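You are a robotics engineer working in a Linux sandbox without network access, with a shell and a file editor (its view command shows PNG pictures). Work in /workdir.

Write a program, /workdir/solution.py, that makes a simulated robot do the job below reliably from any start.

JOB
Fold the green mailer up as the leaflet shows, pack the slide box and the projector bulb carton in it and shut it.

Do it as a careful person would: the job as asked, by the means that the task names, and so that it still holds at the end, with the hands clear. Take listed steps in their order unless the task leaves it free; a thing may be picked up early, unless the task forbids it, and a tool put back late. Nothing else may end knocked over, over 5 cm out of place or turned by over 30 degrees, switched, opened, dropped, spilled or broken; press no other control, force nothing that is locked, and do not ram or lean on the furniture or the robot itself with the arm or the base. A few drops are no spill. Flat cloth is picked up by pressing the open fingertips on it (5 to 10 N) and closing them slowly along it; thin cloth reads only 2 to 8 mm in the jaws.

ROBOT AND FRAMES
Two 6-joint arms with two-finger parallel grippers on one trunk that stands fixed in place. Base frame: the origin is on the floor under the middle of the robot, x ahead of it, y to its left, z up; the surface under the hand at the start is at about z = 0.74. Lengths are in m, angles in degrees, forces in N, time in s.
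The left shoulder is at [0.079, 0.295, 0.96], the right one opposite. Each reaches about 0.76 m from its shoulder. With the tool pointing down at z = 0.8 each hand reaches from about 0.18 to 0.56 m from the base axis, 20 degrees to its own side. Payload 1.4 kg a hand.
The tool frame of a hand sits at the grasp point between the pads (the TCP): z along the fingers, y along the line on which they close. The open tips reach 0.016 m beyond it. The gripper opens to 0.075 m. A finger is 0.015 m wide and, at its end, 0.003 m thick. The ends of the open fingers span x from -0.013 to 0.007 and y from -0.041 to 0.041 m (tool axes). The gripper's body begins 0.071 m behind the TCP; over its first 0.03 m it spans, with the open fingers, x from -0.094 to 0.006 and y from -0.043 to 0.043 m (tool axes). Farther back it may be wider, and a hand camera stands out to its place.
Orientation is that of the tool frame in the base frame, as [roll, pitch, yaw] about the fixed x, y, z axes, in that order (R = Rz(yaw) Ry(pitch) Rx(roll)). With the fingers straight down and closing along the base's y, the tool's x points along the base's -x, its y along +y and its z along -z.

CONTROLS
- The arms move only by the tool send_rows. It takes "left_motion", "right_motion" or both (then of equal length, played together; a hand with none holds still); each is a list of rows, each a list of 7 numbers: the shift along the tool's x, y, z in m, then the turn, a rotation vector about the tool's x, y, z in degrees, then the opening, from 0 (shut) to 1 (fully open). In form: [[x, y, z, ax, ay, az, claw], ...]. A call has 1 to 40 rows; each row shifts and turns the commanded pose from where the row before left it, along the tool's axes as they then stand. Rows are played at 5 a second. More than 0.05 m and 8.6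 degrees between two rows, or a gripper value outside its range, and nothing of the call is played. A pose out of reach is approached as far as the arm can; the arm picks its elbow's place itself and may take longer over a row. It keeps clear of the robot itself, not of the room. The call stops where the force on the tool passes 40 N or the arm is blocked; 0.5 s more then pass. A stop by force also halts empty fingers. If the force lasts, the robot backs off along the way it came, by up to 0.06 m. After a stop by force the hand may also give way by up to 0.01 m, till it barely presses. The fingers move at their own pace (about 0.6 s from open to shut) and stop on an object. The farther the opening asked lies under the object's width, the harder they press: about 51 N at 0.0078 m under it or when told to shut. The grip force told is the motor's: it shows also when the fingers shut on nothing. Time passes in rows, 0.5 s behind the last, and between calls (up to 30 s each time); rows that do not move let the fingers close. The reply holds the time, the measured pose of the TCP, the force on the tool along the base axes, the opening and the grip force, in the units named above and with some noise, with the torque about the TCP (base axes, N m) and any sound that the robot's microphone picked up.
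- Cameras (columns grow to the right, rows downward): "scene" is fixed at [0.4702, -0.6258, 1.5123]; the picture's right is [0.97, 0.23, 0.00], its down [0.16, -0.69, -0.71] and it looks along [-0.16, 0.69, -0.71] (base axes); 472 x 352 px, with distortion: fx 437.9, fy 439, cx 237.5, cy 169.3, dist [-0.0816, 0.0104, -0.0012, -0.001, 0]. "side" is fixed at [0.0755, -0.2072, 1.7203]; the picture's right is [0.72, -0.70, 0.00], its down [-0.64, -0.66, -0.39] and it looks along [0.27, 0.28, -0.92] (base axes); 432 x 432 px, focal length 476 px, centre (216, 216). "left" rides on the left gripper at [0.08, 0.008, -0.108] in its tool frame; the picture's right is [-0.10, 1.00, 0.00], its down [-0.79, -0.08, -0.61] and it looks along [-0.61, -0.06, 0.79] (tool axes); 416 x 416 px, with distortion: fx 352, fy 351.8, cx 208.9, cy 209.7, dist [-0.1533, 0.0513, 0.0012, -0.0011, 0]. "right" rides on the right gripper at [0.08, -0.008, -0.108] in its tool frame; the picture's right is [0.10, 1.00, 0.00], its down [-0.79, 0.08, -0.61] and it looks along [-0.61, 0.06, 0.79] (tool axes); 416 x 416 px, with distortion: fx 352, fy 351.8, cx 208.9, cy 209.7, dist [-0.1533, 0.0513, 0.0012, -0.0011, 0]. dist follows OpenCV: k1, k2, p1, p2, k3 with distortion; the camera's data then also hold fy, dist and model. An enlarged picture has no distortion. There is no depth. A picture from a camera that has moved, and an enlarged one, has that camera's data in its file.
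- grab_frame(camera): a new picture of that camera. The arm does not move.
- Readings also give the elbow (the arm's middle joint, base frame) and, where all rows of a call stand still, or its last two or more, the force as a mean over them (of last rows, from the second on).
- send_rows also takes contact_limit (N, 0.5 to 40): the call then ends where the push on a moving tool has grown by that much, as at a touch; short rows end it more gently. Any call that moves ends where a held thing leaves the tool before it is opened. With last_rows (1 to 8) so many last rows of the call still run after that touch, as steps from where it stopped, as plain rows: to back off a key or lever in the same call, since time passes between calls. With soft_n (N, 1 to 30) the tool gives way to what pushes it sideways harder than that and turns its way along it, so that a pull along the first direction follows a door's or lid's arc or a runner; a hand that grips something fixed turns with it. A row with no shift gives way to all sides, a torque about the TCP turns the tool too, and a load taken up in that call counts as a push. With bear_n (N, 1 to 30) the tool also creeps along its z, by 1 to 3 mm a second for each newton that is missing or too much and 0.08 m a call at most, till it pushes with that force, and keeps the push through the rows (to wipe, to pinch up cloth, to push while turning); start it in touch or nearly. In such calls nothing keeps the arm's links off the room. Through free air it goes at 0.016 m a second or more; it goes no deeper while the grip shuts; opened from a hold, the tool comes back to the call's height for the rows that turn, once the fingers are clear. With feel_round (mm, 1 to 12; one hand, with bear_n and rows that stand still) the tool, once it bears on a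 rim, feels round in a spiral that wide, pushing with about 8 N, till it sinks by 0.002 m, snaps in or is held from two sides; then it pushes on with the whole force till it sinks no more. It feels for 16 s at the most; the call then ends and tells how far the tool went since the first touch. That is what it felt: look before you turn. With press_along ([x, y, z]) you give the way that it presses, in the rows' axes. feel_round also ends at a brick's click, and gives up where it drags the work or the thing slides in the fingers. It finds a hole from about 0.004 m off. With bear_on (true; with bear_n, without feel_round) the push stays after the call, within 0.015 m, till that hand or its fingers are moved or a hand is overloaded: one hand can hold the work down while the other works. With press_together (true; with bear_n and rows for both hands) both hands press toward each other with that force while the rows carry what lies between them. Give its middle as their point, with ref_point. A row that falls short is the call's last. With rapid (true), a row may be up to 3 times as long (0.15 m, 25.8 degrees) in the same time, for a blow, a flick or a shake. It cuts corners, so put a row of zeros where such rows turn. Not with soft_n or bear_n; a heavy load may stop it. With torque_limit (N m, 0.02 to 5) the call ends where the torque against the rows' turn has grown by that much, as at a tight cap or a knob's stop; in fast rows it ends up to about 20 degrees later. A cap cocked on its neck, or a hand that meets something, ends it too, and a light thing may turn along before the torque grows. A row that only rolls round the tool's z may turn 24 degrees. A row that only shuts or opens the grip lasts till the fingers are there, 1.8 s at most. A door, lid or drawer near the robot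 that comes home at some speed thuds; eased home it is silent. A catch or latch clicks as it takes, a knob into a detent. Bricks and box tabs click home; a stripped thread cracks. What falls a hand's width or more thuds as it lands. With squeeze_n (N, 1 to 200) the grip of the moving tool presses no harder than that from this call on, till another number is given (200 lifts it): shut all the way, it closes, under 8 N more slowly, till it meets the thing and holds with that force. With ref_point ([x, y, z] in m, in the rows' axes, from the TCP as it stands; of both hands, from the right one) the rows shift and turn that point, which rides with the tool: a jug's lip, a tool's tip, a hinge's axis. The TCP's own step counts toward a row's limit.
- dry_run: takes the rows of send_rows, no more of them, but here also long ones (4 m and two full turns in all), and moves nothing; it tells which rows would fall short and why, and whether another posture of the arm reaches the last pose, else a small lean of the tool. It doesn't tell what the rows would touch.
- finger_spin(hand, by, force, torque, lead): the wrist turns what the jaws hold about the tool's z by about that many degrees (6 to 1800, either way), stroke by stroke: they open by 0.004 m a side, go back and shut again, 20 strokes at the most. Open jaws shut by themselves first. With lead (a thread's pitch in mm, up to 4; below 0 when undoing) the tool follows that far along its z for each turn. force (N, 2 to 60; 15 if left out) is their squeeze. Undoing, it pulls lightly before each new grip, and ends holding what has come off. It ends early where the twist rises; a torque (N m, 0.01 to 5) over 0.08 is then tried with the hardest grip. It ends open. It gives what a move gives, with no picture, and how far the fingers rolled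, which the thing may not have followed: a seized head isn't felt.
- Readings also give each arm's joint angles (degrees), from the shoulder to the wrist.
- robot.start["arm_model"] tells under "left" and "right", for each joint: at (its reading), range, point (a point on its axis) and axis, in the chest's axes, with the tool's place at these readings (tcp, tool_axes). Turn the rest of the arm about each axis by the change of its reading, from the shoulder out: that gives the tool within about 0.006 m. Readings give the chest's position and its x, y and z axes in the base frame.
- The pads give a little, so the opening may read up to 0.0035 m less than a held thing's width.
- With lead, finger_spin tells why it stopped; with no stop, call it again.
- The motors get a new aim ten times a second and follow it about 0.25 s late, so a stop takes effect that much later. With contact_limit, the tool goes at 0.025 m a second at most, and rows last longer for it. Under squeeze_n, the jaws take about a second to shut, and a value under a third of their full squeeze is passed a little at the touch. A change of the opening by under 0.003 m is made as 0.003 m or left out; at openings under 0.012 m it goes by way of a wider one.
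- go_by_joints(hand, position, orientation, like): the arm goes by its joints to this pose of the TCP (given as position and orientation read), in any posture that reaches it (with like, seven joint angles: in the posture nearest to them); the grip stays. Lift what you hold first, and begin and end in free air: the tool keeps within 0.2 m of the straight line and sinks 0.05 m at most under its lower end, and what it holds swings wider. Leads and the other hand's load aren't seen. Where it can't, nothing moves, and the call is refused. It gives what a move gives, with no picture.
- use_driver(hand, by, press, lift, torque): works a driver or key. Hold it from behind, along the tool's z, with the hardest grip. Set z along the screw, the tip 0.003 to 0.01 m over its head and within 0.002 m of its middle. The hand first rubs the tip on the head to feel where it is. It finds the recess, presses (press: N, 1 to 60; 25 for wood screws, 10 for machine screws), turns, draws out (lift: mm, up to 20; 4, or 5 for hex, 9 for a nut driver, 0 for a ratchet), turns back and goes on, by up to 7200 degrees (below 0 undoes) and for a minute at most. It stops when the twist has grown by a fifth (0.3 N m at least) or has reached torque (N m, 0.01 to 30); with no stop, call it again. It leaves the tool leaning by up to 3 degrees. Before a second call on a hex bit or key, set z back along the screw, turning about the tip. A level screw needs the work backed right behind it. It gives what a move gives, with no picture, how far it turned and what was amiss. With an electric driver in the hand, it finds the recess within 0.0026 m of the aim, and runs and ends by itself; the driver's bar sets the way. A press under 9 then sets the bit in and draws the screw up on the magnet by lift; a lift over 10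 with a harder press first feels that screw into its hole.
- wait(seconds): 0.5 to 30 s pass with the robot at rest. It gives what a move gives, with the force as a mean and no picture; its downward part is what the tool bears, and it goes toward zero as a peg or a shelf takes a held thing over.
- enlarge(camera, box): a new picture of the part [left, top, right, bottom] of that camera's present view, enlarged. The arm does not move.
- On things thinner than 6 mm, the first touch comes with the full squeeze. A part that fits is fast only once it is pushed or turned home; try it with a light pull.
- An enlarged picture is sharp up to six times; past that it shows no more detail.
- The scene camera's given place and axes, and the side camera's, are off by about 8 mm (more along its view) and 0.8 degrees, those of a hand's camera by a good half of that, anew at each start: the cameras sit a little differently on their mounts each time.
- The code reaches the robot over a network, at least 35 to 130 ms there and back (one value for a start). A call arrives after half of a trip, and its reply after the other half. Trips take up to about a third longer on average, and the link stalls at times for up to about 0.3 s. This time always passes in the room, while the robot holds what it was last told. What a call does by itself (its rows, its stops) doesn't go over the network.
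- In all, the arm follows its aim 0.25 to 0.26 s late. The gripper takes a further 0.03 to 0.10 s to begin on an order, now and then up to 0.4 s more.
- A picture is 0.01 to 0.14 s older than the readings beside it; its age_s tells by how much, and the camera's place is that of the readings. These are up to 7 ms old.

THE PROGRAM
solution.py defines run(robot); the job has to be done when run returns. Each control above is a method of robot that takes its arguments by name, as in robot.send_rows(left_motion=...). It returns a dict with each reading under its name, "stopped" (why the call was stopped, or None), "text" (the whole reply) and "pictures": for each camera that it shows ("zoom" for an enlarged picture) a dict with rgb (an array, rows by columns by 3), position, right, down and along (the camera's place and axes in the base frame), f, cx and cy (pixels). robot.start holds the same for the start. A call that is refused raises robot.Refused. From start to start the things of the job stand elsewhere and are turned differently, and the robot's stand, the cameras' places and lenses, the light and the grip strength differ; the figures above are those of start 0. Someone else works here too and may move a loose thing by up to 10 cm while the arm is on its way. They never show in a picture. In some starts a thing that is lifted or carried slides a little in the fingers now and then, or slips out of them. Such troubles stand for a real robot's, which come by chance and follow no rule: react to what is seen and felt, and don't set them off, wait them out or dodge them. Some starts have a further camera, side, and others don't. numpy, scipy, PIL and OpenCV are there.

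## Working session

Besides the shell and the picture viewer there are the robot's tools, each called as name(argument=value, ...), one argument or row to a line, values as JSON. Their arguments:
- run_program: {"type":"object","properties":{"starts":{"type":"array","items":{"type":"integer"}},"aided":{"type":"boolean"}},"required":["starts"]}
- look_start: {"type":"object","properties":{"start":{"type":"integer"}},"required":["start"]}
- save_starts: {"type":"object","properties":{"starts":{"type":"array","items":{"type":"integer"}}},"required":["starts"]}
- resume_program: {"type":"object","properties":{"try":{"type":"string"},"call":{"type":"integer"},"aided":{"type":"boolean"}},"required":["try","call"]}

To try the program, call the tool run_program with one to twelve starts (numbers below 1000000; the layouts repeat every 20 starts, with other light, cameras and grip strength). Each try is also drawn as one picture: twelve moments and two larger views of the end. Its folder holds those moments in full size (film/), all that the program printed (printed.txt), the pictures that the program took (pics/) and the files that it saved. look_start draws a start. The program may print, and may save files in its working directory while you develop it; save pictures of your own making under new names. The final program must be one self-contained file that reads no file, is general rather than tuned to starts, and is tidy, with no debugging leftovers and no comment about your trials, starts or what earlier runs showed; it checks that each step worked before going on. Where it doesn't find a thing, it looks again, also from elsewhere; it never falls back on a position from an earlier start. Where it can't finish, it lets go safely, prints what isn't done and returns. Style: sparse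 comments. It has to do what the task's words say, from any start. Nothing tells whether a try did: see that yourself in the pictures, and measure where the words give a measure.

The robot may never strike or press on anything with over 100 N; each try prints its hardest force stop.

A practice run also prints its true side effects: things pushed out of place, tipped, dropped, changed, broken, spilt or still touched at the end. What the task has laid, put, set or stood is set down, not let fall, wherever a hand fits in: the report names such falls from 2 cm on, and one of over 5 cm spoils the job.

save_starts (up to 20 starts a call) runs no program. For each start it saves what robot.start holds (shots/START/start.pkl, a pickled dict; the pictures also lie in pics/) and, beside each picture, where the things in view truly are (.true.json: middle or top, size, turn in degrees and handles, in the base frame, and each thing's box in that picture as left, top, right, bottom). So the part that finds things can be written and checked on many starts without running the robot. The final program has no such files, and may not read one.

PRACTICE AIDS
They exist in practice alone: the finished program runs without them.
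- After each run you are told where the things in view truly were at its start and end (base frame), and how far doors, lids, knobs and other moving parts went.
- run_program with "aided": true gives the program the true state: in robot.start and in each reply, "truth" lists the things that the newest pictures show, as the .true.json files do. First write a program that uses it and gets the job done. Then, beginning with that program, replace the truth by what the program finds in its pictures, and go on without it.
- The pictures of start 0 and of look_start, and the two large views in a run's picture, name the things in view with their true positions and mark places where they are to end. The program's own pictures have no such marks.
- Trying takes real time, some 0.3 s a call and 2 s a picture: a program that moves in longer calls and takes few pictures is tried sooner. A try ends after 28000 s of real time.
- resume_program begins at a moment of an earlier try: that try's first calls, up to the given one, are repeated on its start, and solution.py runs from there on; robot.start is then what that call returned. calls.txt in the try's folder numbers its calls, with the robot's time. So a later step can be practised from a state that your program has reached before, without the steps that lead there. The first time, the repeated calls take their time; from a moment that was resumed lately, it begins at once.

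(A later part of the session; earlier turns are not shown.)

```bash
cd /workdir && wc -l src/*.py && cat src/job.py
```

```text
    23 src/aid.py
   197 src/arms.py
   110 src/base.py
    20 src/cam0.py
    72 src/ctl0.py
   164 src/devkit.py
   124 src/devkit_old.py
    86 src/eyes.py
   943 src/job.py
   155 src/job_old1.py
   606 src/job_old2.py
   694 src/job_old3.py
   778 src/job_old4.py
    45 src/model.py
    65 src/room.py
   254 src/sight.py
    27 src/tools.py
  4363 total


def pad(gap):
    """The inner corner of the outer finger's tip, as a point of a left hand."""
    return np.array([0, gap / 2, 0.016])


def behind(end, degrees, r, v, off):
    """The point off mm outside the back wall (end 1) or the front wall (end -1), r from its crease."""
    c, s = np.cos(np.radians(degrees)), np.sin(np.radians(degrees))
    return np.array([end * (51.7 + r * c + off * s), v, r * s - off * c])


def fold_force(end, degrees, r, rest=0.0, down=0.0):
    """What it takes to hold a wall there, plus a share of that toward the crease."""
    a = np.radians(degrees)
    force = 4.7 * np.clip(degrees - rest, 0, 0.45 * degrees + 3) / r
    return force * np.array([-end * (np.sin(a) + down * np.cos(a)), 0, np.cos(a) - down * np.sin(a)])


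def lid_pose(degrees):
    return panel_poses(np.eye(4), {"back": 89.5, "lid": degrees})["lid"]


def side_creases(side):
    return [f"{side} {part}" for part in ("outer", "top", "inner")]


def slack(goal):
    goal.push = np.zeros(3)
    return goal


TRAY, BOX = station(0.39), station(0.365)
REST = placed((280, 420, 960), lean(0, 0, X))
TOUR = ((15, 90, -120, -40, -20, 240), (0, -20, 110, -60, -20, 260), (15, 40, 110, 60, 80, 330), (45, -20, -10, 20, 60, 320),
        (45, -40, -100, -40, 80, 240), (65, -10, -80, -60, 40, 320), (65, -10, -90, -20, 40, 310), (55, 0, -40, 40, -20, 330),
        (50, 10, -50, 40, 20, 310), (10, 90, 50, 60, 80, 280), (0, -10, -70, 0, 60, 240), (35, -40, -100, -40, -60, 220))
# The hand's tilt, bearing and roll while a flap of the lid is at 0, 30, 90, 120, 150 and 170 degrees.
TUCK_POSTURES = ((50, 50, 45, 42, 40, 40), (-8, -4, 14, 35, 58, 70), (0, 0, 20, 60, 120, 150))
WING_POSTURES = ((58, 58, 58, 58, 62, 64), (-12, -7, 14, 24, 42, 54), (-5, -15, 0, 0, 0, 0))


class Job:
    def __init__(self, robot):
        self.robot, self.arms = robot, Arms(robot)
        self.eyes = Eyes(robot, self.arms)
        self.frame = self.home = np.eye(4)
        self.angle = dict.fromkeys(CREASES, 0.0)
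        self.item, self.loose = {}, []

    def goal(self, side, T, gap=None, push=(0, 0, 0), tip=TIP):
        """A goal given for the left hand in the mailer's frame; the right hand takes its mirror image."""
        flip = np.array([1, 1 if side == "left" else -1, 1])
        return Goal(self.frame @ sided(side, T), gap, self.frame[:3, :3] @ (flip * push), flip * tip)

    def point(self, side, p, R, gap=None, push=(0, 0, 0), tip=TIP):
        return self.goal(side, placed(p, R, tip), gap, push, tip)

    def where(self, side, tip=TIP):
        """Where a point of the hand is, in mm and as a left hand would have it."""
        return 1000 * at(sided(side, inv(self.frame) @ self.arms[side].true()), tip)

    def move(self, side, *goals, **options):
        self.arms.go({side: list(goals)}, **options)

    def press(self, side, force=18):
        """Bears down where the hand is, as hard as its soft wrist allows."""
        a = self.arms[side]
        give = np.degrees(np.abs(a.torques(a.aim_q, np.r_[Z, np.cross(a.aim[:3, :3] @ TIP, Z)])[1] / STIFF)).max()
        self.move(side, Goal(push=-Z * min(force, 10 / give)))

    def hold(self, side, u, v, R, gap=0.06, force=18):
        self.unload(side)
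        self.move(side, self.point(side, (u, v, 45), R, gap), self.point(side, (u, v, 14), R), step=0.025)
        self.move(side, self.point(side, (u, v, 2), R), step=0.004)
        self.press(side, force)

    def against(self, side, goals, **options):
        """Moves one hand while the other, which holds the mailer, takes up its push."""
        holder, braces = self.arms[other(side)], []
        for g in goals:
            level = g.push * [1, 1, 0]
            braces.append(Goal(push=holder.push[2] * Z - 0.7 * level, twist=-0.7 * np.cross(at(g.T, g.tip) - at(holder.aim, TIP), level)[2]))
        self.arms.go({side: goals, holder.side: braces}, **options)

    def rise(self, side, height=0.05):
        a = self.arms[side]
        self.move(side, Goal(a.aim, push=np.zeros(3)), Goal(pose(Z * height) @ a.aim))

    def holds(self, side):
        return self.arms[side].push.any()

    def unload(self, side, height=0.035):
        if self.holds(side):
            self.rise(side, height)

    def withdraw(self):
        """Sets down what the hands carry, lets go of what they hold or push, and takes them back the way they came."""
        for s, a in self.arms.arm.items():
            if a.taken is not None:
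                with suppress(Trouble):
                    self.travel(s, pose(0.012 * Z) @ a.taken, height=0.84)
                    self.put(s, a.taken)
            here = np.argmin([np.linalg.norm(misfit(T, a.true()) * np.repeat((1, 0.002), 3)) for T in a.trail])
            with suppress(Trouble):
                self.move(s, *[Goal(T, push=0 * Z) for T in a.trail[here::-1]])
            with suppress(Trouble):
                self.move(s, Goal(gap=a.opening + 0.008, push=0 * Z), rest=3, squeeze_n=200)
                self.move(s, Goal(a.aim @ pose(-0.06 * Z)), step=0.015)
            with suppress(Trouble):
                self.retire(s)

    @contextmanager
    def attempt(self, doubt={}):
        """If the step inside goes wrong, the hands are drawn back and the mailer is looked at anew."""
        try:
            yield
        except Trouble as trouble:
            print(f"Drawing back, as {trouble}.")
            self.withdraw()
            self.locate(doubt)

    def insist(self, step, least, tries=4):
        """Repeats a step till the creases in least are seen to stay folded that far."""
        for attempt in range(tries + 1):
            short = [c for c in least if self.angle[c] < least[c]]
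            if not short:
                return
            if attempt == tries:
                raise Trouble(f"the crease '{short[0]}' does not stay folded")
            with self.attempt(dict.fromkeys(least, (0, 120))):
                step(attempt)

    def slide(self, target):
        """One stroke of two fingertips that slide the mailer toward the target. They creep ahead of it on the way."""
        flanks = mm((0, 135, 0), (0, -135, 0))
        share = min(1, 0.125 / np.linalg.norm(at(target, flanks) - at(self.frame, flanks), axis=1).max())
        goal, beyond = (blend(self.frame, target, share * gain) for gain in (1, 1.33))
        strokes = {}
        for s, sign in zip(SIDES, (1, -1)):
            for spot in mm((-15, 135, 1), (20, 125, 1), (35, 110, 1), (70, 102, 1)) * (1, sign, 1):
                spot = spot - (at(inv(goal) @ beyond, spot) - spot) / 2
                strokes[s] = at(self.frame, spot), at(beyond, spot)
                if min(p[0] for p in strokes[s]) > 0.235:
                    break

        def both(end, up=0.0, down=0.0, pull=0.0):
            return {s: Goal(pose(p[end] + up * Z) @ sided(s, placed((0, 0, 0), lean(15, 0, X))), 0, pull * unit(p[1] - p[0]) - down * Z) for s, p in strokes.items()}

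        for s, g in both(0, 0.02).items():
            self.travel(s, g.T, 0, 0.8)
        self.arms.go(both(0, 0.002), step=0.005)
        self.arms.go(both(0, 0, 7))
        with suppress(Trouble):
            self.arms.go({s: [g, both(1, 0, 7, 3)[s]] for s, g in both(0, 0, 7, 3).items()}, step=0.012, rest=1)
            for _ in range(3):
                lag = {s: (strokes[s][1] - at(self.arms[s].true(), TIP)) * [1, 1, 0] for s in SIDES}
                log('lag ' + ' '.join(f3(lag[s][:2]) + f3(self.arms[s].force, 1) for s in SIDES))
                if max(map(np.linalg.norm, lag.values())) < 0.005:
                    break
                self.arms.go({s: Goal(pose(np.clip(0.8 * lag[s], -0.012, 0.012)) @ self.arms[s].aim) for s in SIDES}, step=0.006, rest=1)
        self.arms.go({s: Goal(pose((at(a.true(), TIP) - at(a.aim, TIP)) * [1, 1, 0]) @ a.aim, push=-4 * Z) for s, a in self.arms.arm.items()})
        self.arms.go({s: [Goal(push=0 * Z), Goal(pose(0.035 * Z) @ a.aim)] for s, a in self.arms.arm.items()})
        self.frame = goal
        self.see()

    def lies(self, target, leeway=1.0):
        return np.abs(misfit(target, self.frame)[[0, 1, 5]] / (0.008, 0.01, 2.5)).max() < leeway

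    def drag(self, target, leeway=1.0):
        """Slides the mailer to the target, unless it is there within the leeway."""
        for attempt in range(8):
            if self.lies(target, max(1, attempt / 3) if attempt else leeway):
                return
            with self.attempt():
                self.slide(target)
        raise Trouble("the mailer does not slide into place")

    def pry(self, side, u, v, inward, degrees, margin=4):
        """Lifts a flat flap. One fingertip stands beyond its crease, the other pad grips its edge, and the hand rocks over."""
        way = -1 if inward @ X > 0.5 else 1
        axis, upright = np.cross(Z, inward), axes(-Z, -way * inward)
        R, toe = rot(axis, -3) @ upright, pad(way * FULL)
        start = np.array([u, v, -1.5]) - margin * inward
        foot = start + 75 * inward + 3 * Z
        self.move(side, self.point(side, start + 40 * Z, R, FULL, tip=toe), self.point(side, start + 10 * Z, R, tip=toe))

        def rocked(a):
            return self.point(side, foot, rot(axis, a) @ upright, 0.045, -21 * Z, pad(-way * (FULL - margin / 1000)))

        with suppress(Trouble):
            planted = self.point(side, start + 55 * inward + 2.5 * Z, R, push=-24 * Z, tip=pad(-way * 0.035))
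            self.move(side, self.point(side, start, R, tip=toe), planted, step=0.004)
            self.move(side, Goal(gap=0.045), rocked(1), turn=0.5, squeeze_n=8)
            log('pry1', side)
            self.move(side, rocked(4), rocked(degrees), turn=7, rest=8, squeeze_n=14)
            log('pry2', side)
        a = self.arms[side]
        self.move(side, Goal(gap=a.opening + 0.005, push=0 * Z), Goal(pose(0.03 * Z) @ a.aim), squeeze_n=200)

    def reaches(self, side, *poses):
        return all(self.arms[side].solve(pose(Z * lift) @ T)[1] > 4 for T in poses for lift in (0, 0.05))

    def grasp(self, side, places, steep=False):
        return next((G for G in grasps(steep) if self.reaches(side, *(T @ G for T in places))), None)

    def travel(self, side, T, gap=None, height=0.86):
        """Goes up, across and down to T."""
        self.unload(side)
        a = self.arms[side]
        self.move(side, *[Goal(P, gap) for P in (*a.raised(a.aim, height), *a.raised(T, height), T)])

    def spot_item(self, name, near):
        """Takes a close look whether the item is about there, and notes its pose if so."""
        views = self.eyes.look(at(near, ring(name, 0)), 0.5, 26)
        score, T = match_label(views, name, near)
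        log_item(views, name, near, T, score)
        if score > 0.55:
            self.item[name] = T
        return score > 0.55

    def make_way(self, side):
        self.move(side, self.point(side, (-30, 230, 130), lean(15, 10)))

    def viewpoints(self, sides):
        """Yields once as the hands are, and then from each of a few other places."""
        yield
        for y in (260, 400, 120):
            for side in sides:
                self.retire(other(side))
                self.travel(side, sided(side, placed((280, y, 970), lean(0, 18))), 0)
                self.arms.wait(0.5)
                yield

    def find(self, name):
        """Looks for an item where it was, and then all over the table."""
        if name in self.item and self.spot_item(name, self.item[name]):
            return
        order = 1 if name == "slide box" else -1
        for _ in self.viewpoints(SIDES[::order]):
            for half in TABLE_HALVES[::order]:
                if any(self.spot_item(name, T) for T in candidates(self.eyes.look(half, 0.15), name)[:3]):
                    return
        raise Trouble(f"the {name} is not found")

    def pick(self, name, plan):
        """Takes an item up. The plan gives the hand, the grasp and the place to go to for the pose that the item has."""
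        width = SIZE[name][1]
        for _ in range(6):
            side, G, place = plan(self.item[name])
            was = self.item[name]
            self.travel(side, pose(0.045 * Z) @ was @ G, min(FULL, width + 0.024))
            over = self.arms[side].aim
            self.find(name)
            moved = misfit(was, self.item[name])
            if np.linalg.norm(moved[:2]) > 0.012 or abs(moved[5]) > 10 or not np.allclose(self.arms[side].aim, over):
                continue
            T = self.item[name] @ G
            self.move(side, Goal(pose(0.03 * Z) @ T), Goal(T), step=0.01)
            self.move(side, Goal(gap=0), rest=7, squeeze_n=20)
            log('picked', side)
            if abs(self.arms[side].opening - width) < 0.005:
                self.arms[side].taken = T
                return side, G, place
            self.move(side, Goal(gap=FULL), Goal(pose(0.08 * Z) @ T), rest=1, squeeze_n=200)
            self.find(name)
        raise Trouble(f"the {name} cannot be picked up")

    def put(self, side, T):
        a = self.arms[side]
        self.move(side, Goal(T, push=-2 * Z), step=0.004, rest=2)
        log('put', side)
        a.taken = None
        self.move(side, Goal(gap=a.opening + 0.006, push=0 * Z), rest=3, squeeze_n=200)

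    def parking(self, name, T, needed, wanted):
        """A hand, a grasp and a place for the item at T: off the ground that is needed, and if it can be off that wanted later."""
        side = "left" if T[1, 3] > 0 else "right"
        others = [footprint(n, P, 0.02) for n, P in self.item.items() if n != name]
        for ground in (Ground(needed + wanted + others), Ground(needed + others)):
            for place in spots(side):
                if ground.around(footprint(name, place)) > 0.014:
                    for spot in (place, place @ pose(R=rot(Z, 180))):
                        G = self.grasp(side, [T, spot])
                        if G is not None:
                            return side, G, spot
        raise Trouble(f"there is no place for the {name}")

    def clear(self, name, needed, wanted=()):
        """Takes an item off the ground that is needed; if no more ground is wanted, to where it is easy to take."""
        for _ in range(4):
            T = self.item[name]
            handy = wanted or self.grasp("left" if T[1, 3] > 0 else "right", [T], steep=True) is not None
            if handy and Ground(needed).around(footprint(name, T)) > 0.008:
                return True
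            with self.attempt():
                side, G, spot = self.pick(name, lambda T: self.parking(name, T, needed, list(wanted)))
                self.travel(side, pose(0.012 * Z) @ spot @ G, height=0.775)
< truncated lines 319-667 >
...ide):
        """Works the inner wall home till its tab is heard to click. The hand on top holds the box down while the other leaves it."""
        sweeper = other(side)

        def inside(p, out, down=0):
            return self.point(sweeper, p, lean(out, 24), 0, (0, 0, -down))

        for attempt in range(3):
            if attempt:
                self.arms.go({sweeper: inside((-10, -72, 5), 40, 10), side: self.presser(side, 69, (0, -6))})
                self.move(side, self.presser(side, 70), self.presser(side, 90), self.presser(side, 110, v=130))
                self.see()
                self.move(side, self.point(side, (-10, 110, 70), lean(42, 24), 0), self.point(side, (-10, 90, 22), lean(42, 24)), step=0.015)
            self.clamp(side)
            if not self.arms.clicks and self.angle["back"] < 87:
                self.prop_back(side)
            self.seat(side)
            if self.arms.clicks:
                break
        self.arms.go({sweeper: inside((-10, -68, 9), 41), side: self.presser(side, 68, (-3.5, -14), 77)}, rest=2)
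        log('pressed', side)
        self.move(sweeper, inside((-13, -55, 25), 40), inside((-18, -10, 80), 35), step=0.012)
        log('out', sweeper)
        self.move(sweeper, inside((-18, 50, 110), 25), inside((-20, 150, 120), 25))
        self.rise(side, 0.05)
        self.move(side, self.point(side, (-20, 150, 120), lean(25, 20)))
        self.angle.update({f"{side} front ear": 90, f"{side} back ear": 90, **dict(zip(side_creases(side), (90, 86, 93)))})
        far_ears = [f"{sweeper} {wall} ear" for wall in ("back", "front") if self.angle[sweeper + " outer"] < 80]
        self.locate({side + " outer": (40, 92), **dict.fromkeys(far_ears, (30, 110))})

    def side_wall(self, side):
        """Rolls a side wall. It is done when its tab has clicked and it stands with the hands off."""
        outer, top, inner = side_creases(side)
        self.turn_ears(side)
        for attempt in range(4):
            with self.attempt({outer: (0, 92)}):
                if self.angle[outer] < 80:
                    if attempt:
                        self.watch(side)
                        self.angle[inner] = 5
                        self.see({outer: (0, 80), top: (0, 120)})
                    self.arms.clicks = 0
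                    self.bring(other(side), 1.5)
                    if self.angle["back"] < 78:
                        self.prop_back(side)
                    self.raise_flap(side)
                self.sweep_in(side)
                self.latch(side)
            if self.angle[outer] >= 80 and self.arms.clicks:
                return
        if self.angle[outer] < 80:
            raise Trouble(f"the {side} wall does not stay rolled")
        print(f"The {side} wall stands, but its tab was not heard to click.")

    def left_wall(self):
        self.side_wall("left")

    def right_wall(self):
        self.side_wall("right")
        self.angle.update(front=89.5, back=90)
        self.loose = []

    def in_box(self, name, floor):
        """Whether the item is seen lying in the box, if need be from above."""
        place = self.frame @ pose(mm(4, 0, 0) + floor * Z, rot(Z, 90))
        found = self.spot_item(name, place)
        for side in SIDES:
            if not found:
                beside, above = (self.point(side, (-40, v, 135), lean(0, 0, X), FULL) for v in (215, 90))
                self.move(side, beside, above, rest=2)
                found = self.spot_item(name, place)
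                self.move(side, beside)
        return found

    def lay_in(self, name, floor):
        """Sets an item down in the box, with the hand tipped back a little to stay off the lid."""
        def spot(yaw, u=7, v=0, z=0):
            return self.frame @ pose(mm(u, v, z + 3) + floor * Z, rot(Y, -5) @ rot(Z, yaw))

        def plan(T):
            side = "left" if T[1, 3] > self.frame[1, 3] else "right"
            self.make_way(other(side))
            for G in grasps(True) + grasps():
                for yaw in (90, -90):
                    if self.reaches(side, T @ G, spot(yaw) @ G):
                        return side, G, yaw
            raise Trouble(f"the {name} is out of reach")

        def through(*places, step):
            self.move(side, *[Goal(spot(yaw, *p) @ G) for p in places], step=step)

        side, G, yaw = self.pick(name, plan)
        sign, over, low = (1 if side == "left" else -1), 80 - 1000 * floor, 22 - 1000 * floor
        beside = spot(yaw, -45, sign * 245, low)
        unturned = pose(beside[:3, 3], self.item[name][:3, :3])
        self.travel(side, (unturned if self.reaches(side, unturned @ G) else beside) @ G, height=0.772)
        through((-45, sign * 235, low), step=0.025)
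        self.see()
        through((-35, sign * 190, low + 5), (-30, sign * 160, over), (-30, sign * 30, over), (-12, 0, over), (-10, 0, over - 25), step=0.025)
        through((5, 0, 10), step=0.012)
        self.put(side, spot(yaw) @ G)
        through((5, 0, 15), step=0.005)
        through((-10, 0, over - 20), (-25, 0, over + 10), (-30, sign * 200, over + 20), step=0.02)
        self.see()

    def stow(self, name, floor):
        for attempt in range(6):
            with self.attempt():
                self.shift(SIDES[attempt % 2], 3.5)
                if attempt and self.in_box(name, floor):
                    return
                if attempt:
                    self.find(name)
                if attempt == 5 or Ground([rectangle(self.frame, mm(-55, -85), mm(55, 85))]).around(footprint(name, self.item[name])) == 0:
                    break
                self.lay_in(name, floor)
        raise Trouble(f"the {name} does not lie in the box")

    def pack(self):
        self.stow("slide box", HALF)
        self.stow("bulb carton", HALF + SIZE["slide box"][2])

    def bring(self, side, leeway=1.0):
        """Takes the box by its front wall, slides it to its place and keeps hold of it."""
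        a = self.arms[side]
        if not self.holds(side):
            self.make_way(other(side))
            self.pinch_front(side)
        for attempt in range(4):
            if self.lies(BOX, leeway + attempt / 2):
                return
            self.move(side, Goal(push=unit(BOX[:3, 3] - self.frame[:3, 3]) - Z), Goal(BOX @ inv(self.frame) @ a.true()), step=0.012, turn=3, rest=2)
            self.press(side, 8)
            self.frame, a.trail = BOX, [a.aim]
            self.see()
        raise Trouble("the box does not slide into place")

    def let_go(self, side, back=0.07, tilt=12):
        if self.holds(side):
            a = self.arms[side]
            self.move(side, Goal(gap=0.02, push=0 * Z), rest=2, squeeze_n=200)
            T = about(at(a.aim, TIP), self.frame[:3, 1], -tilt) @ a.aim
            self.move(side, Goal(T), Goal(T @ pose(-back * Z)))

    def shift(self, side, leeway=1.0):
        """Sees to it that the box is in its place, and that this hand is off it."""
        if not self.lies(BOX, leeway):
            self.bring(side)
        self.let_go(side)

    def pinch_lid(self, side):
        R = aimed(55, 0, -90)
        self.move(side, self.point(side, (-10, 190, 170), aimed(40, 10, -45), 0.03), *[self.point(side, (53, 48, 125) - d * R[:, 2], R) for d in (100, 0)])
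        self.move(side, Goal(gap=0), rest=6, squeeze_n=50)
        self.press(side, 5)
        self.see()

    def overfold(self, side, name, spot, table, asked, force, give=0.0):
        """Bends a flap of the lid far over with a fingertip at that spot of the blank, so that it springs back to about square.
        The lid may give by so many degrees meanwhile."""
        def finger(a, shift=(0, 0, 0), give=0.0):
            T = panel_poses(np.eye(4), {"back": 89.5, "lid": np.interp(a, (0, 25, 70, 110), (0, give, give, 0)), name: a})[name]
            R = aimed(*(np.interp(a, (0, 30, 90, 120, 150, 170), k) for k in table))
            return self.point(side, 1000 * at(T, mm(*spot, -5)) + shift, R, 0, np.interp(a, (-10, 10), (0, force)) * T[:3, 2])

        self.move(side, finger(-15, (-50, 150, 30)), finger(-15, (0, 100, 20)), finger(-15))
        for part in np.array_split(np.linspace(-10, asked, asked // 9), 4):
            self.against(side, [finger(a, give=give) for a in part])
            log(f'over {part[-1]:.0f}', side)
        self.arms.wait(2)
        self.against(side, [slack(finger(a)) for a in np.linspace(asked, 0.4 * asked, 11)[1:]] + [slack(finger(0.37 * asked, (-10, 110, 30)))])

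    def look_at_wing(self, side):
        """From above and in line with it, as from the side a wing is green on green."""
        R = rot(Z, 30) @ lean(0, 14)
        way = [self.point(side, (-30, 175, 170), aimed(30, 15)), self.point(side, (-38, 125, 200), R)]
        self.move(side, *way, self.point(side, (-35, 92, 200), R), rest=2)
        self.angle[f"{side} wing"] = 97
        self.see({f"{side} wing": (0, 130), "lid": (-15, 25)})
        self.move(side, *way[::-1])

    def tuck(self, attempt):
        if not self.holds("right"):
            self.shift("right", 1.5)
            self.pinch_lid("right")
        self.overfold("left", "tuck", (216.5 + 46, 5), TUCK_POSTURES, 102 + 4 * attempt, 4.4, 5)
        self.see({"tuck": (0, 130)})

    def left_wing(self, attempt):
        if not self.holds("right"):
            self.pinch_lid("right")
        self.overfold("left", "left wing", (116.7 + 50, 72 + 38), WING_POSTURES, 175, 2.8)
        self.look_at_wing("left")

    def right_wing(self, attempt):
        self.bring("left")
        self.overfold("right", "left wing", (116.7 + 50, 72 + 38), WING_POSTURES, 175, 2.8, 10 if self.angle["right wing"] < 20 else 3)
        self.look_at_wing("right")

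    def lid_flaps(self):
        self.insist(self.tuck, {"tuck": 45})
        self.insist(self.left_wing, {"left wing": 88})
        self.let_go("right", 0.1, 0)
        self.insist(self.right_wing, {"right wing": 88}, 5)
        with self.attempt():
            self.shift("left")

    def lay_lid(self):
        """Two fingertips grip the lid and the tuck across their crease, which keeps the tuck bent in. They turn with the lid
        till the tuck is behind the front wall. Returns the spot where the one on the lid has got to.
        A lid that has sprung back half way is pushed toward its hinge instead of down, against a finger behind the box."""
        def fork(lid, bend, force=4.8, off=0.0, up=0.0):
            P = panel_poses(np.eye(4), {"back": 89.5, "lid": lid, "tuck": bend})
            along, _, normal = P["lid"][:3, :3].T
            q = 1000 * at(P["tuck"], mm(216.5 + np.interp(bend, (60, 105), (37, 33)), 8, -1.5))
            R = rot(Y, min(26 - lid - 0.53 * (bend - 116), 25 - 0.4 * lid)) @ lean(38, 0, X)
            thrust = rot(Y, np.interp(lid, (55, 65), (-slant, 0))) @ (0.1, 0, -1)
            gap = (off + 1.5 + (q - 1000 * at(P["lid"], mm(216.5, 0, 0))) @ normal) / -(R[:, 1] @ normal) / 1000
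            return self.point("left", q + up * along, R, gap, force * thrust, pad(-gap) + mm(5, 0, 0))

        first, R, bend = self.angle["lid"], lean(38, 0, X), 118
        slant, backing = first * (first > 20), [self.point("right", p, aimed(65, -4), 0) for p in ((72, 160, 70), (70, 0, 38), (60, 0, 38))]
        if slant:
            self.move("right", *backing, step=0.02)
        self.move("left", self.point("left", (-80, 70, 180), R), self.point("left", (-60, 40, 222), R), fork(first, 60, 0, 8, 38), fork(first, 60, 0, 8, 10))
        self.move("left", fork(first, 82, 2.5, 8), fork(min(first + 2, 44), 104, 4.8, 6), fork(min(first + 5, 42), 110, 5, 3), step=0.005, rest=2)
        log('engaged', "left")
        for lid in [43] if slant else np.linspace(first + 8, 45, 3):
            for _ in range(3):
                self.move("left", fork(lid, bend), step=0.006, turn=3, rest=3)
                log(f'lid {lid:.0f} {bend:.0f}', "left")
                self.angle["tuck"] = 116
                self.see({"lid": (-10, 70), "tuck": (68, 124)})
                if self.angle["tuck"] + np.clip(self.angle["lid"] - 46, 0, 6) > 111 or bend > 135:
                    break
                bend += 7
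        self.move("left", *[fork(lid, bend) for lid in (52, 58, 65)], step=0.006, turn=3, rest=2)
        log('laid', "left")
        if slant:
            self.move("right", *backing[::-1], step=0.02)
            self.watch("right")
        self.angle["tuck"] = 106
        self.see({"lid": (40, 92), "tuck": (58, 106)})
        return at(inv(lid_pose(self.angle["lid"])), self.where("left", pad(self.arms["left"].opening)) / 1000)[:2]

    def shut(self):
        """Lays the lid over, unless the tuck is behind the front wall already, and presses it home with one fingertip."""
        def thumb(a, force, gap=FULL, up=0):
            return self.point("left", 1000 * at(lid_pose(a), (*spot, -HALF)) + up * Z, lean(12, 0, X), gap, -force * Z, pad(gap))

        if self.angle["lid"] > 64 or self.angle["lid"] > 55 and self.angle["tuck"] > 90:
            spot = mm(171, 8)
            self.travel("left", thumb(self.angle["lid"], 0, up=15).T, FULL, 0.88)
        else:
            spot = self.lay_lid()
            if self.angle["lid"] + self.angle["tuck"] < 163:
                raise Trouble("the tuck may have missed the box")
            self.move("left", thumb(self.angle["lid"], 6, self.arms["left"].opening), thumb(self.angle["lid"] + 2, 6), step=0.006, turn=4, rest=2)
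        self.see({"lid": (40, 92)})
        self.move("left", thumb(84, 6), thumb(91, 10), step=0.006, rest=2)
        self.angle["tuck"] = 90
        log('lid', "left")
        self.move("left", thumb(90, 0), step=0.001)
        self.rise("left", 0.06)

    def close(self):
        """Only a lid with its tuck inside stays down when the hand has left it."""
        self.watch("right")
        for _ in range(3):
            with self.attempt({"lid": (0, 92)}):
                self.shut()
            self.watch(*SIDES)
            self.arms.wait(3)
            self.locate({"lid": (0, 92), "tuck": (40, 106)})
            if self.angle["lid"] > 86:
                return self.retire(*SIDES)
        raise Trouble("the lid does not stay shut")


STEPS = (("find the blank", Job.survey), ("make room", Job.square), ("lift the back wall", Job.raise_back), ("fold the back wall", Job.back_wall),
         ("fold the front wall", Job.front_wall), ("turn the ears in", Job.ears), ("roll the left wall", Job.left_wall),
         ("roll the right wall", Job.right_wall), ("pack the slide box and the bulb carton", Job.pack),
         ("fold the tuck and the wings", Job.lid_flaps), ("shut the lid", Job.close))


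def run(robot):
    job = Job(robot)
    for k, (what, step) in enumerate(STEPS):
        try:
            step(job)
        except Exception as trouble:
            print(f"Stopped, as {trouble}. Not done: {'; '.join(left for left, _ in STEPS[k:])}.")
            with suppress(Exception):
                job.withdraw()
            return
        print(f"Done: {what}.")
```

```bash
cd /workdir && cat fin.py ed.py b.sh exp.py lg.sh st.sh; ls v
```

```text
"""Builds the final solution.py from src/."""
import ast, re, subprocess
HEAD = '''"""Folds the green mailer, packs the slide box and the bulb carton in it and shuts it.

A model of the card blank is fitted to the pictures after each step, and a step is repeated till it is seen to hold.
Poses are 4x4 matrices in metres; bare coordinates are millimetres in the mailer's frame, given for the left hand.
"""
'''
text = HEAD + "".join(open(f"src/{n}.py").read() for n in "base model arms tools room sight eyes job".split())
text = "".join(l for l in text.splitlines(True) if not re.match(r"\s*log(_\w+)?\(", l))
text = re.sub(r"\n{4,}", "\n\n\n", text).rstrip() + "\n"
tree = ast.parse(text)
open("solution.py", "w").write(text)
names = re.findall(r"[A-Za-z_]\w*", text)
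defined = [n.name for n in ast.walk(tree) if isinstance(n, (ast.FunctionDef, ast.ClassDef))]
defined += [t.id for n in ast.walk(tree) for t in ast.walk(n) if isinstance(t, ast.Name) and isinstance(t.ctx, ast.Store)]
print("used once:", sorted({d for d in defined if names.count(d) == 1}))
for f in ast.walk(tree):
    if isinstance(f, ast.FunctionDef):
        loads = {n.id for n in ast.walk(f) if isinstance(n, ast.Name) and isinstance(n.ctx, ast.Load)}
        idle = {n.id for n in ast.walk(f) if isinstance(n, ast.Name) and isinstance(n.ctx, ast.Store)} | {a.arg for a in f.args.args}
        idle -= loads | {"_", "self"}
        if idle:
            print("idle in", f.name, idle)
print(len(text.splitlines()), "lines; longest", max(map(len, text.splitlines())), re.findall(r"\b(?:open|pickle|truth|log\w*)\(", text))
def sub(f,a,b,n=1):
    f='src/'+f+'.py'; s=open(f).read(); assert s.count(a)>=1,(f,a); assert n==0 or s.count(a)==1,('many',f,a); open(f,'w').write(s.replace(a,b))
def method(f,name,new,indent='    '):
    import re
    f='src/'+f+'.py'; s=open(f).read()
    m=re.search(rf'^{indent}def {name}\(.*?(?=^{indent}[^\s]|^[^\s]|\Z)',s,re.S|re.M); assert m,name
    tail='\n\n' if indent else '\n\n\n'
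    open(f,'w').write(s[:m.start()]+(new.strip('\n')+tail if new else '')+s[m.end():])
#!/bin/bash
# b.sh [last stage]
cat src/base.py src/model.py src/arms.py src/tools.py src/room.py src/sight.py src/eyes.py src/job.py src/devkit.py exp.py > solution.py
echo "LAST = '$1'" >> solution.py
python3 -m pyflakes solution.py 2>/dev/null | head; python3 -c "import ast;ast.parse(open('solution.py').read())"
LAY = {0: [0.27, 0.08], 1: [0.289, -0.032], 2: [0.349, 0.02], 3: [0.31, -0.07], 4: [0.392, -0.016], 5: [0.377, 0.095], 6: [0.283, 0.184], 7: [0.281, 0.054], 8: [0.279, -0.001], 9: [0.37, 0.002], 10: [0.383, -0.015], 11: [0.34, -0.076], 12: [0.323, 0.011], 13: [0.3, 0.042], 14: [0.294, 0.06], 15: [0.316, 0.019], 16: [0.414, -0.036], 17: [0.283, 0.124], 18: [0.336, -0.103], 19: [0.247, -0.025]}

INJ = {}
def once(key, *lays):
    if INJ['lay'] in lays and key not in INJ:
        INJ[key] = 1
        print('INJECT', key)
        return True
_sweep = Job.sweep_in
def sweep_in(self, side):
    _sweep(self, side)
    if once('sweep', *((3, 4) if side == 'right' else (12,))):
        raise Trouble('injected')
Job.sweep_in = sweep_in
_clamp, _raise = Job.clamp, Job.raise_flap
def clamp(self, side):
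    _clamp(self, side)
    if side == 'left' and once('clamp', 2):
        raise Trouble('injected')
def raise_flap(self, side):
    _raise(self, side)
    if once('raise', 11 if side == 'right' else 9):
        raise Trouble('injected')
Job.clamp, Job.raise_flap = clamp, raise_flap
_lay, _pp = Job.lay_lid, panel_poses
def lay_lid(self):
    import sys
    if once('miss', 1, 0, 10):
        globals()['panel_poses'] = lambda f, a: _pp(f, {**a, 'tuck': min(a['tuck'], 85)} if sys._getframe(1).f_code.co_name == 'fork' else a)
    try:
        spot = _lay(self)
    finally:
        globals()['panel_poses'] = _pp
    if once('alarm', 14, 7, 18):
        raise Trouble('injected')
    return spot
Job.lay_lid = lay_lid
_see = Job.see
_begin = begin
def begin(robot, cls):
    done = _begin(robot, cls)
    c = RB.truth.get('green mailer', {}).get('centre', (9, 9))[:2]
    INJ['lay'] = min(LAY, key=lambda k: np.hypot(*np.subtract(LAY[k], c)))
    print('layout', INJ['lay'])
    return done
_go = Arms.go
def go(self, *a, **k):
    if RB.n > 730:
        print('CUT OFF')
        raise RuntimeError('cut off')
    return _go(self, *a, **k)
Arms.go = go
#!/bin/bash
# lg.sh run from_stage [to_stage] : part of each log
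for d in runs/$1_start*; do echo "#### ${d##*_}"; awk -v a="$2" -v b="$3" 'BEGIN{p=(a=="")} p{print} $1=="=="&&$2==a{p=1} $1=="=="&&$2==b{exit}' $d/log.txt | cut -c1-170; done
#!/bin/bash
# st.sh run n : how each ended
for d in runs/$1_start*; do echo "#### ${d##*_} $(grep '==' $d/log.txt | tail -1) $(grep -i error $d/printed.txt | tail -1 | cut -c1-150)"; grep -v '^==\|^end' $d/log.txt | tail -${2:-1} | cut -c1-200; done
a.png
b.png
c.txt
cal_011_start15.pkl
cal_011_start18.pkl
cal_15.pkl
cal_18.pkl
dry.pkl
exp_drop.py
final_a.py
i3_0.pkl
i3_1.pkl
i5_0.pkl
i5_1.pkl
i8.pkl
pairs.pkl
scene.png
side.png
src124
src127
src131
src132
src135
src140
src142
src146
```

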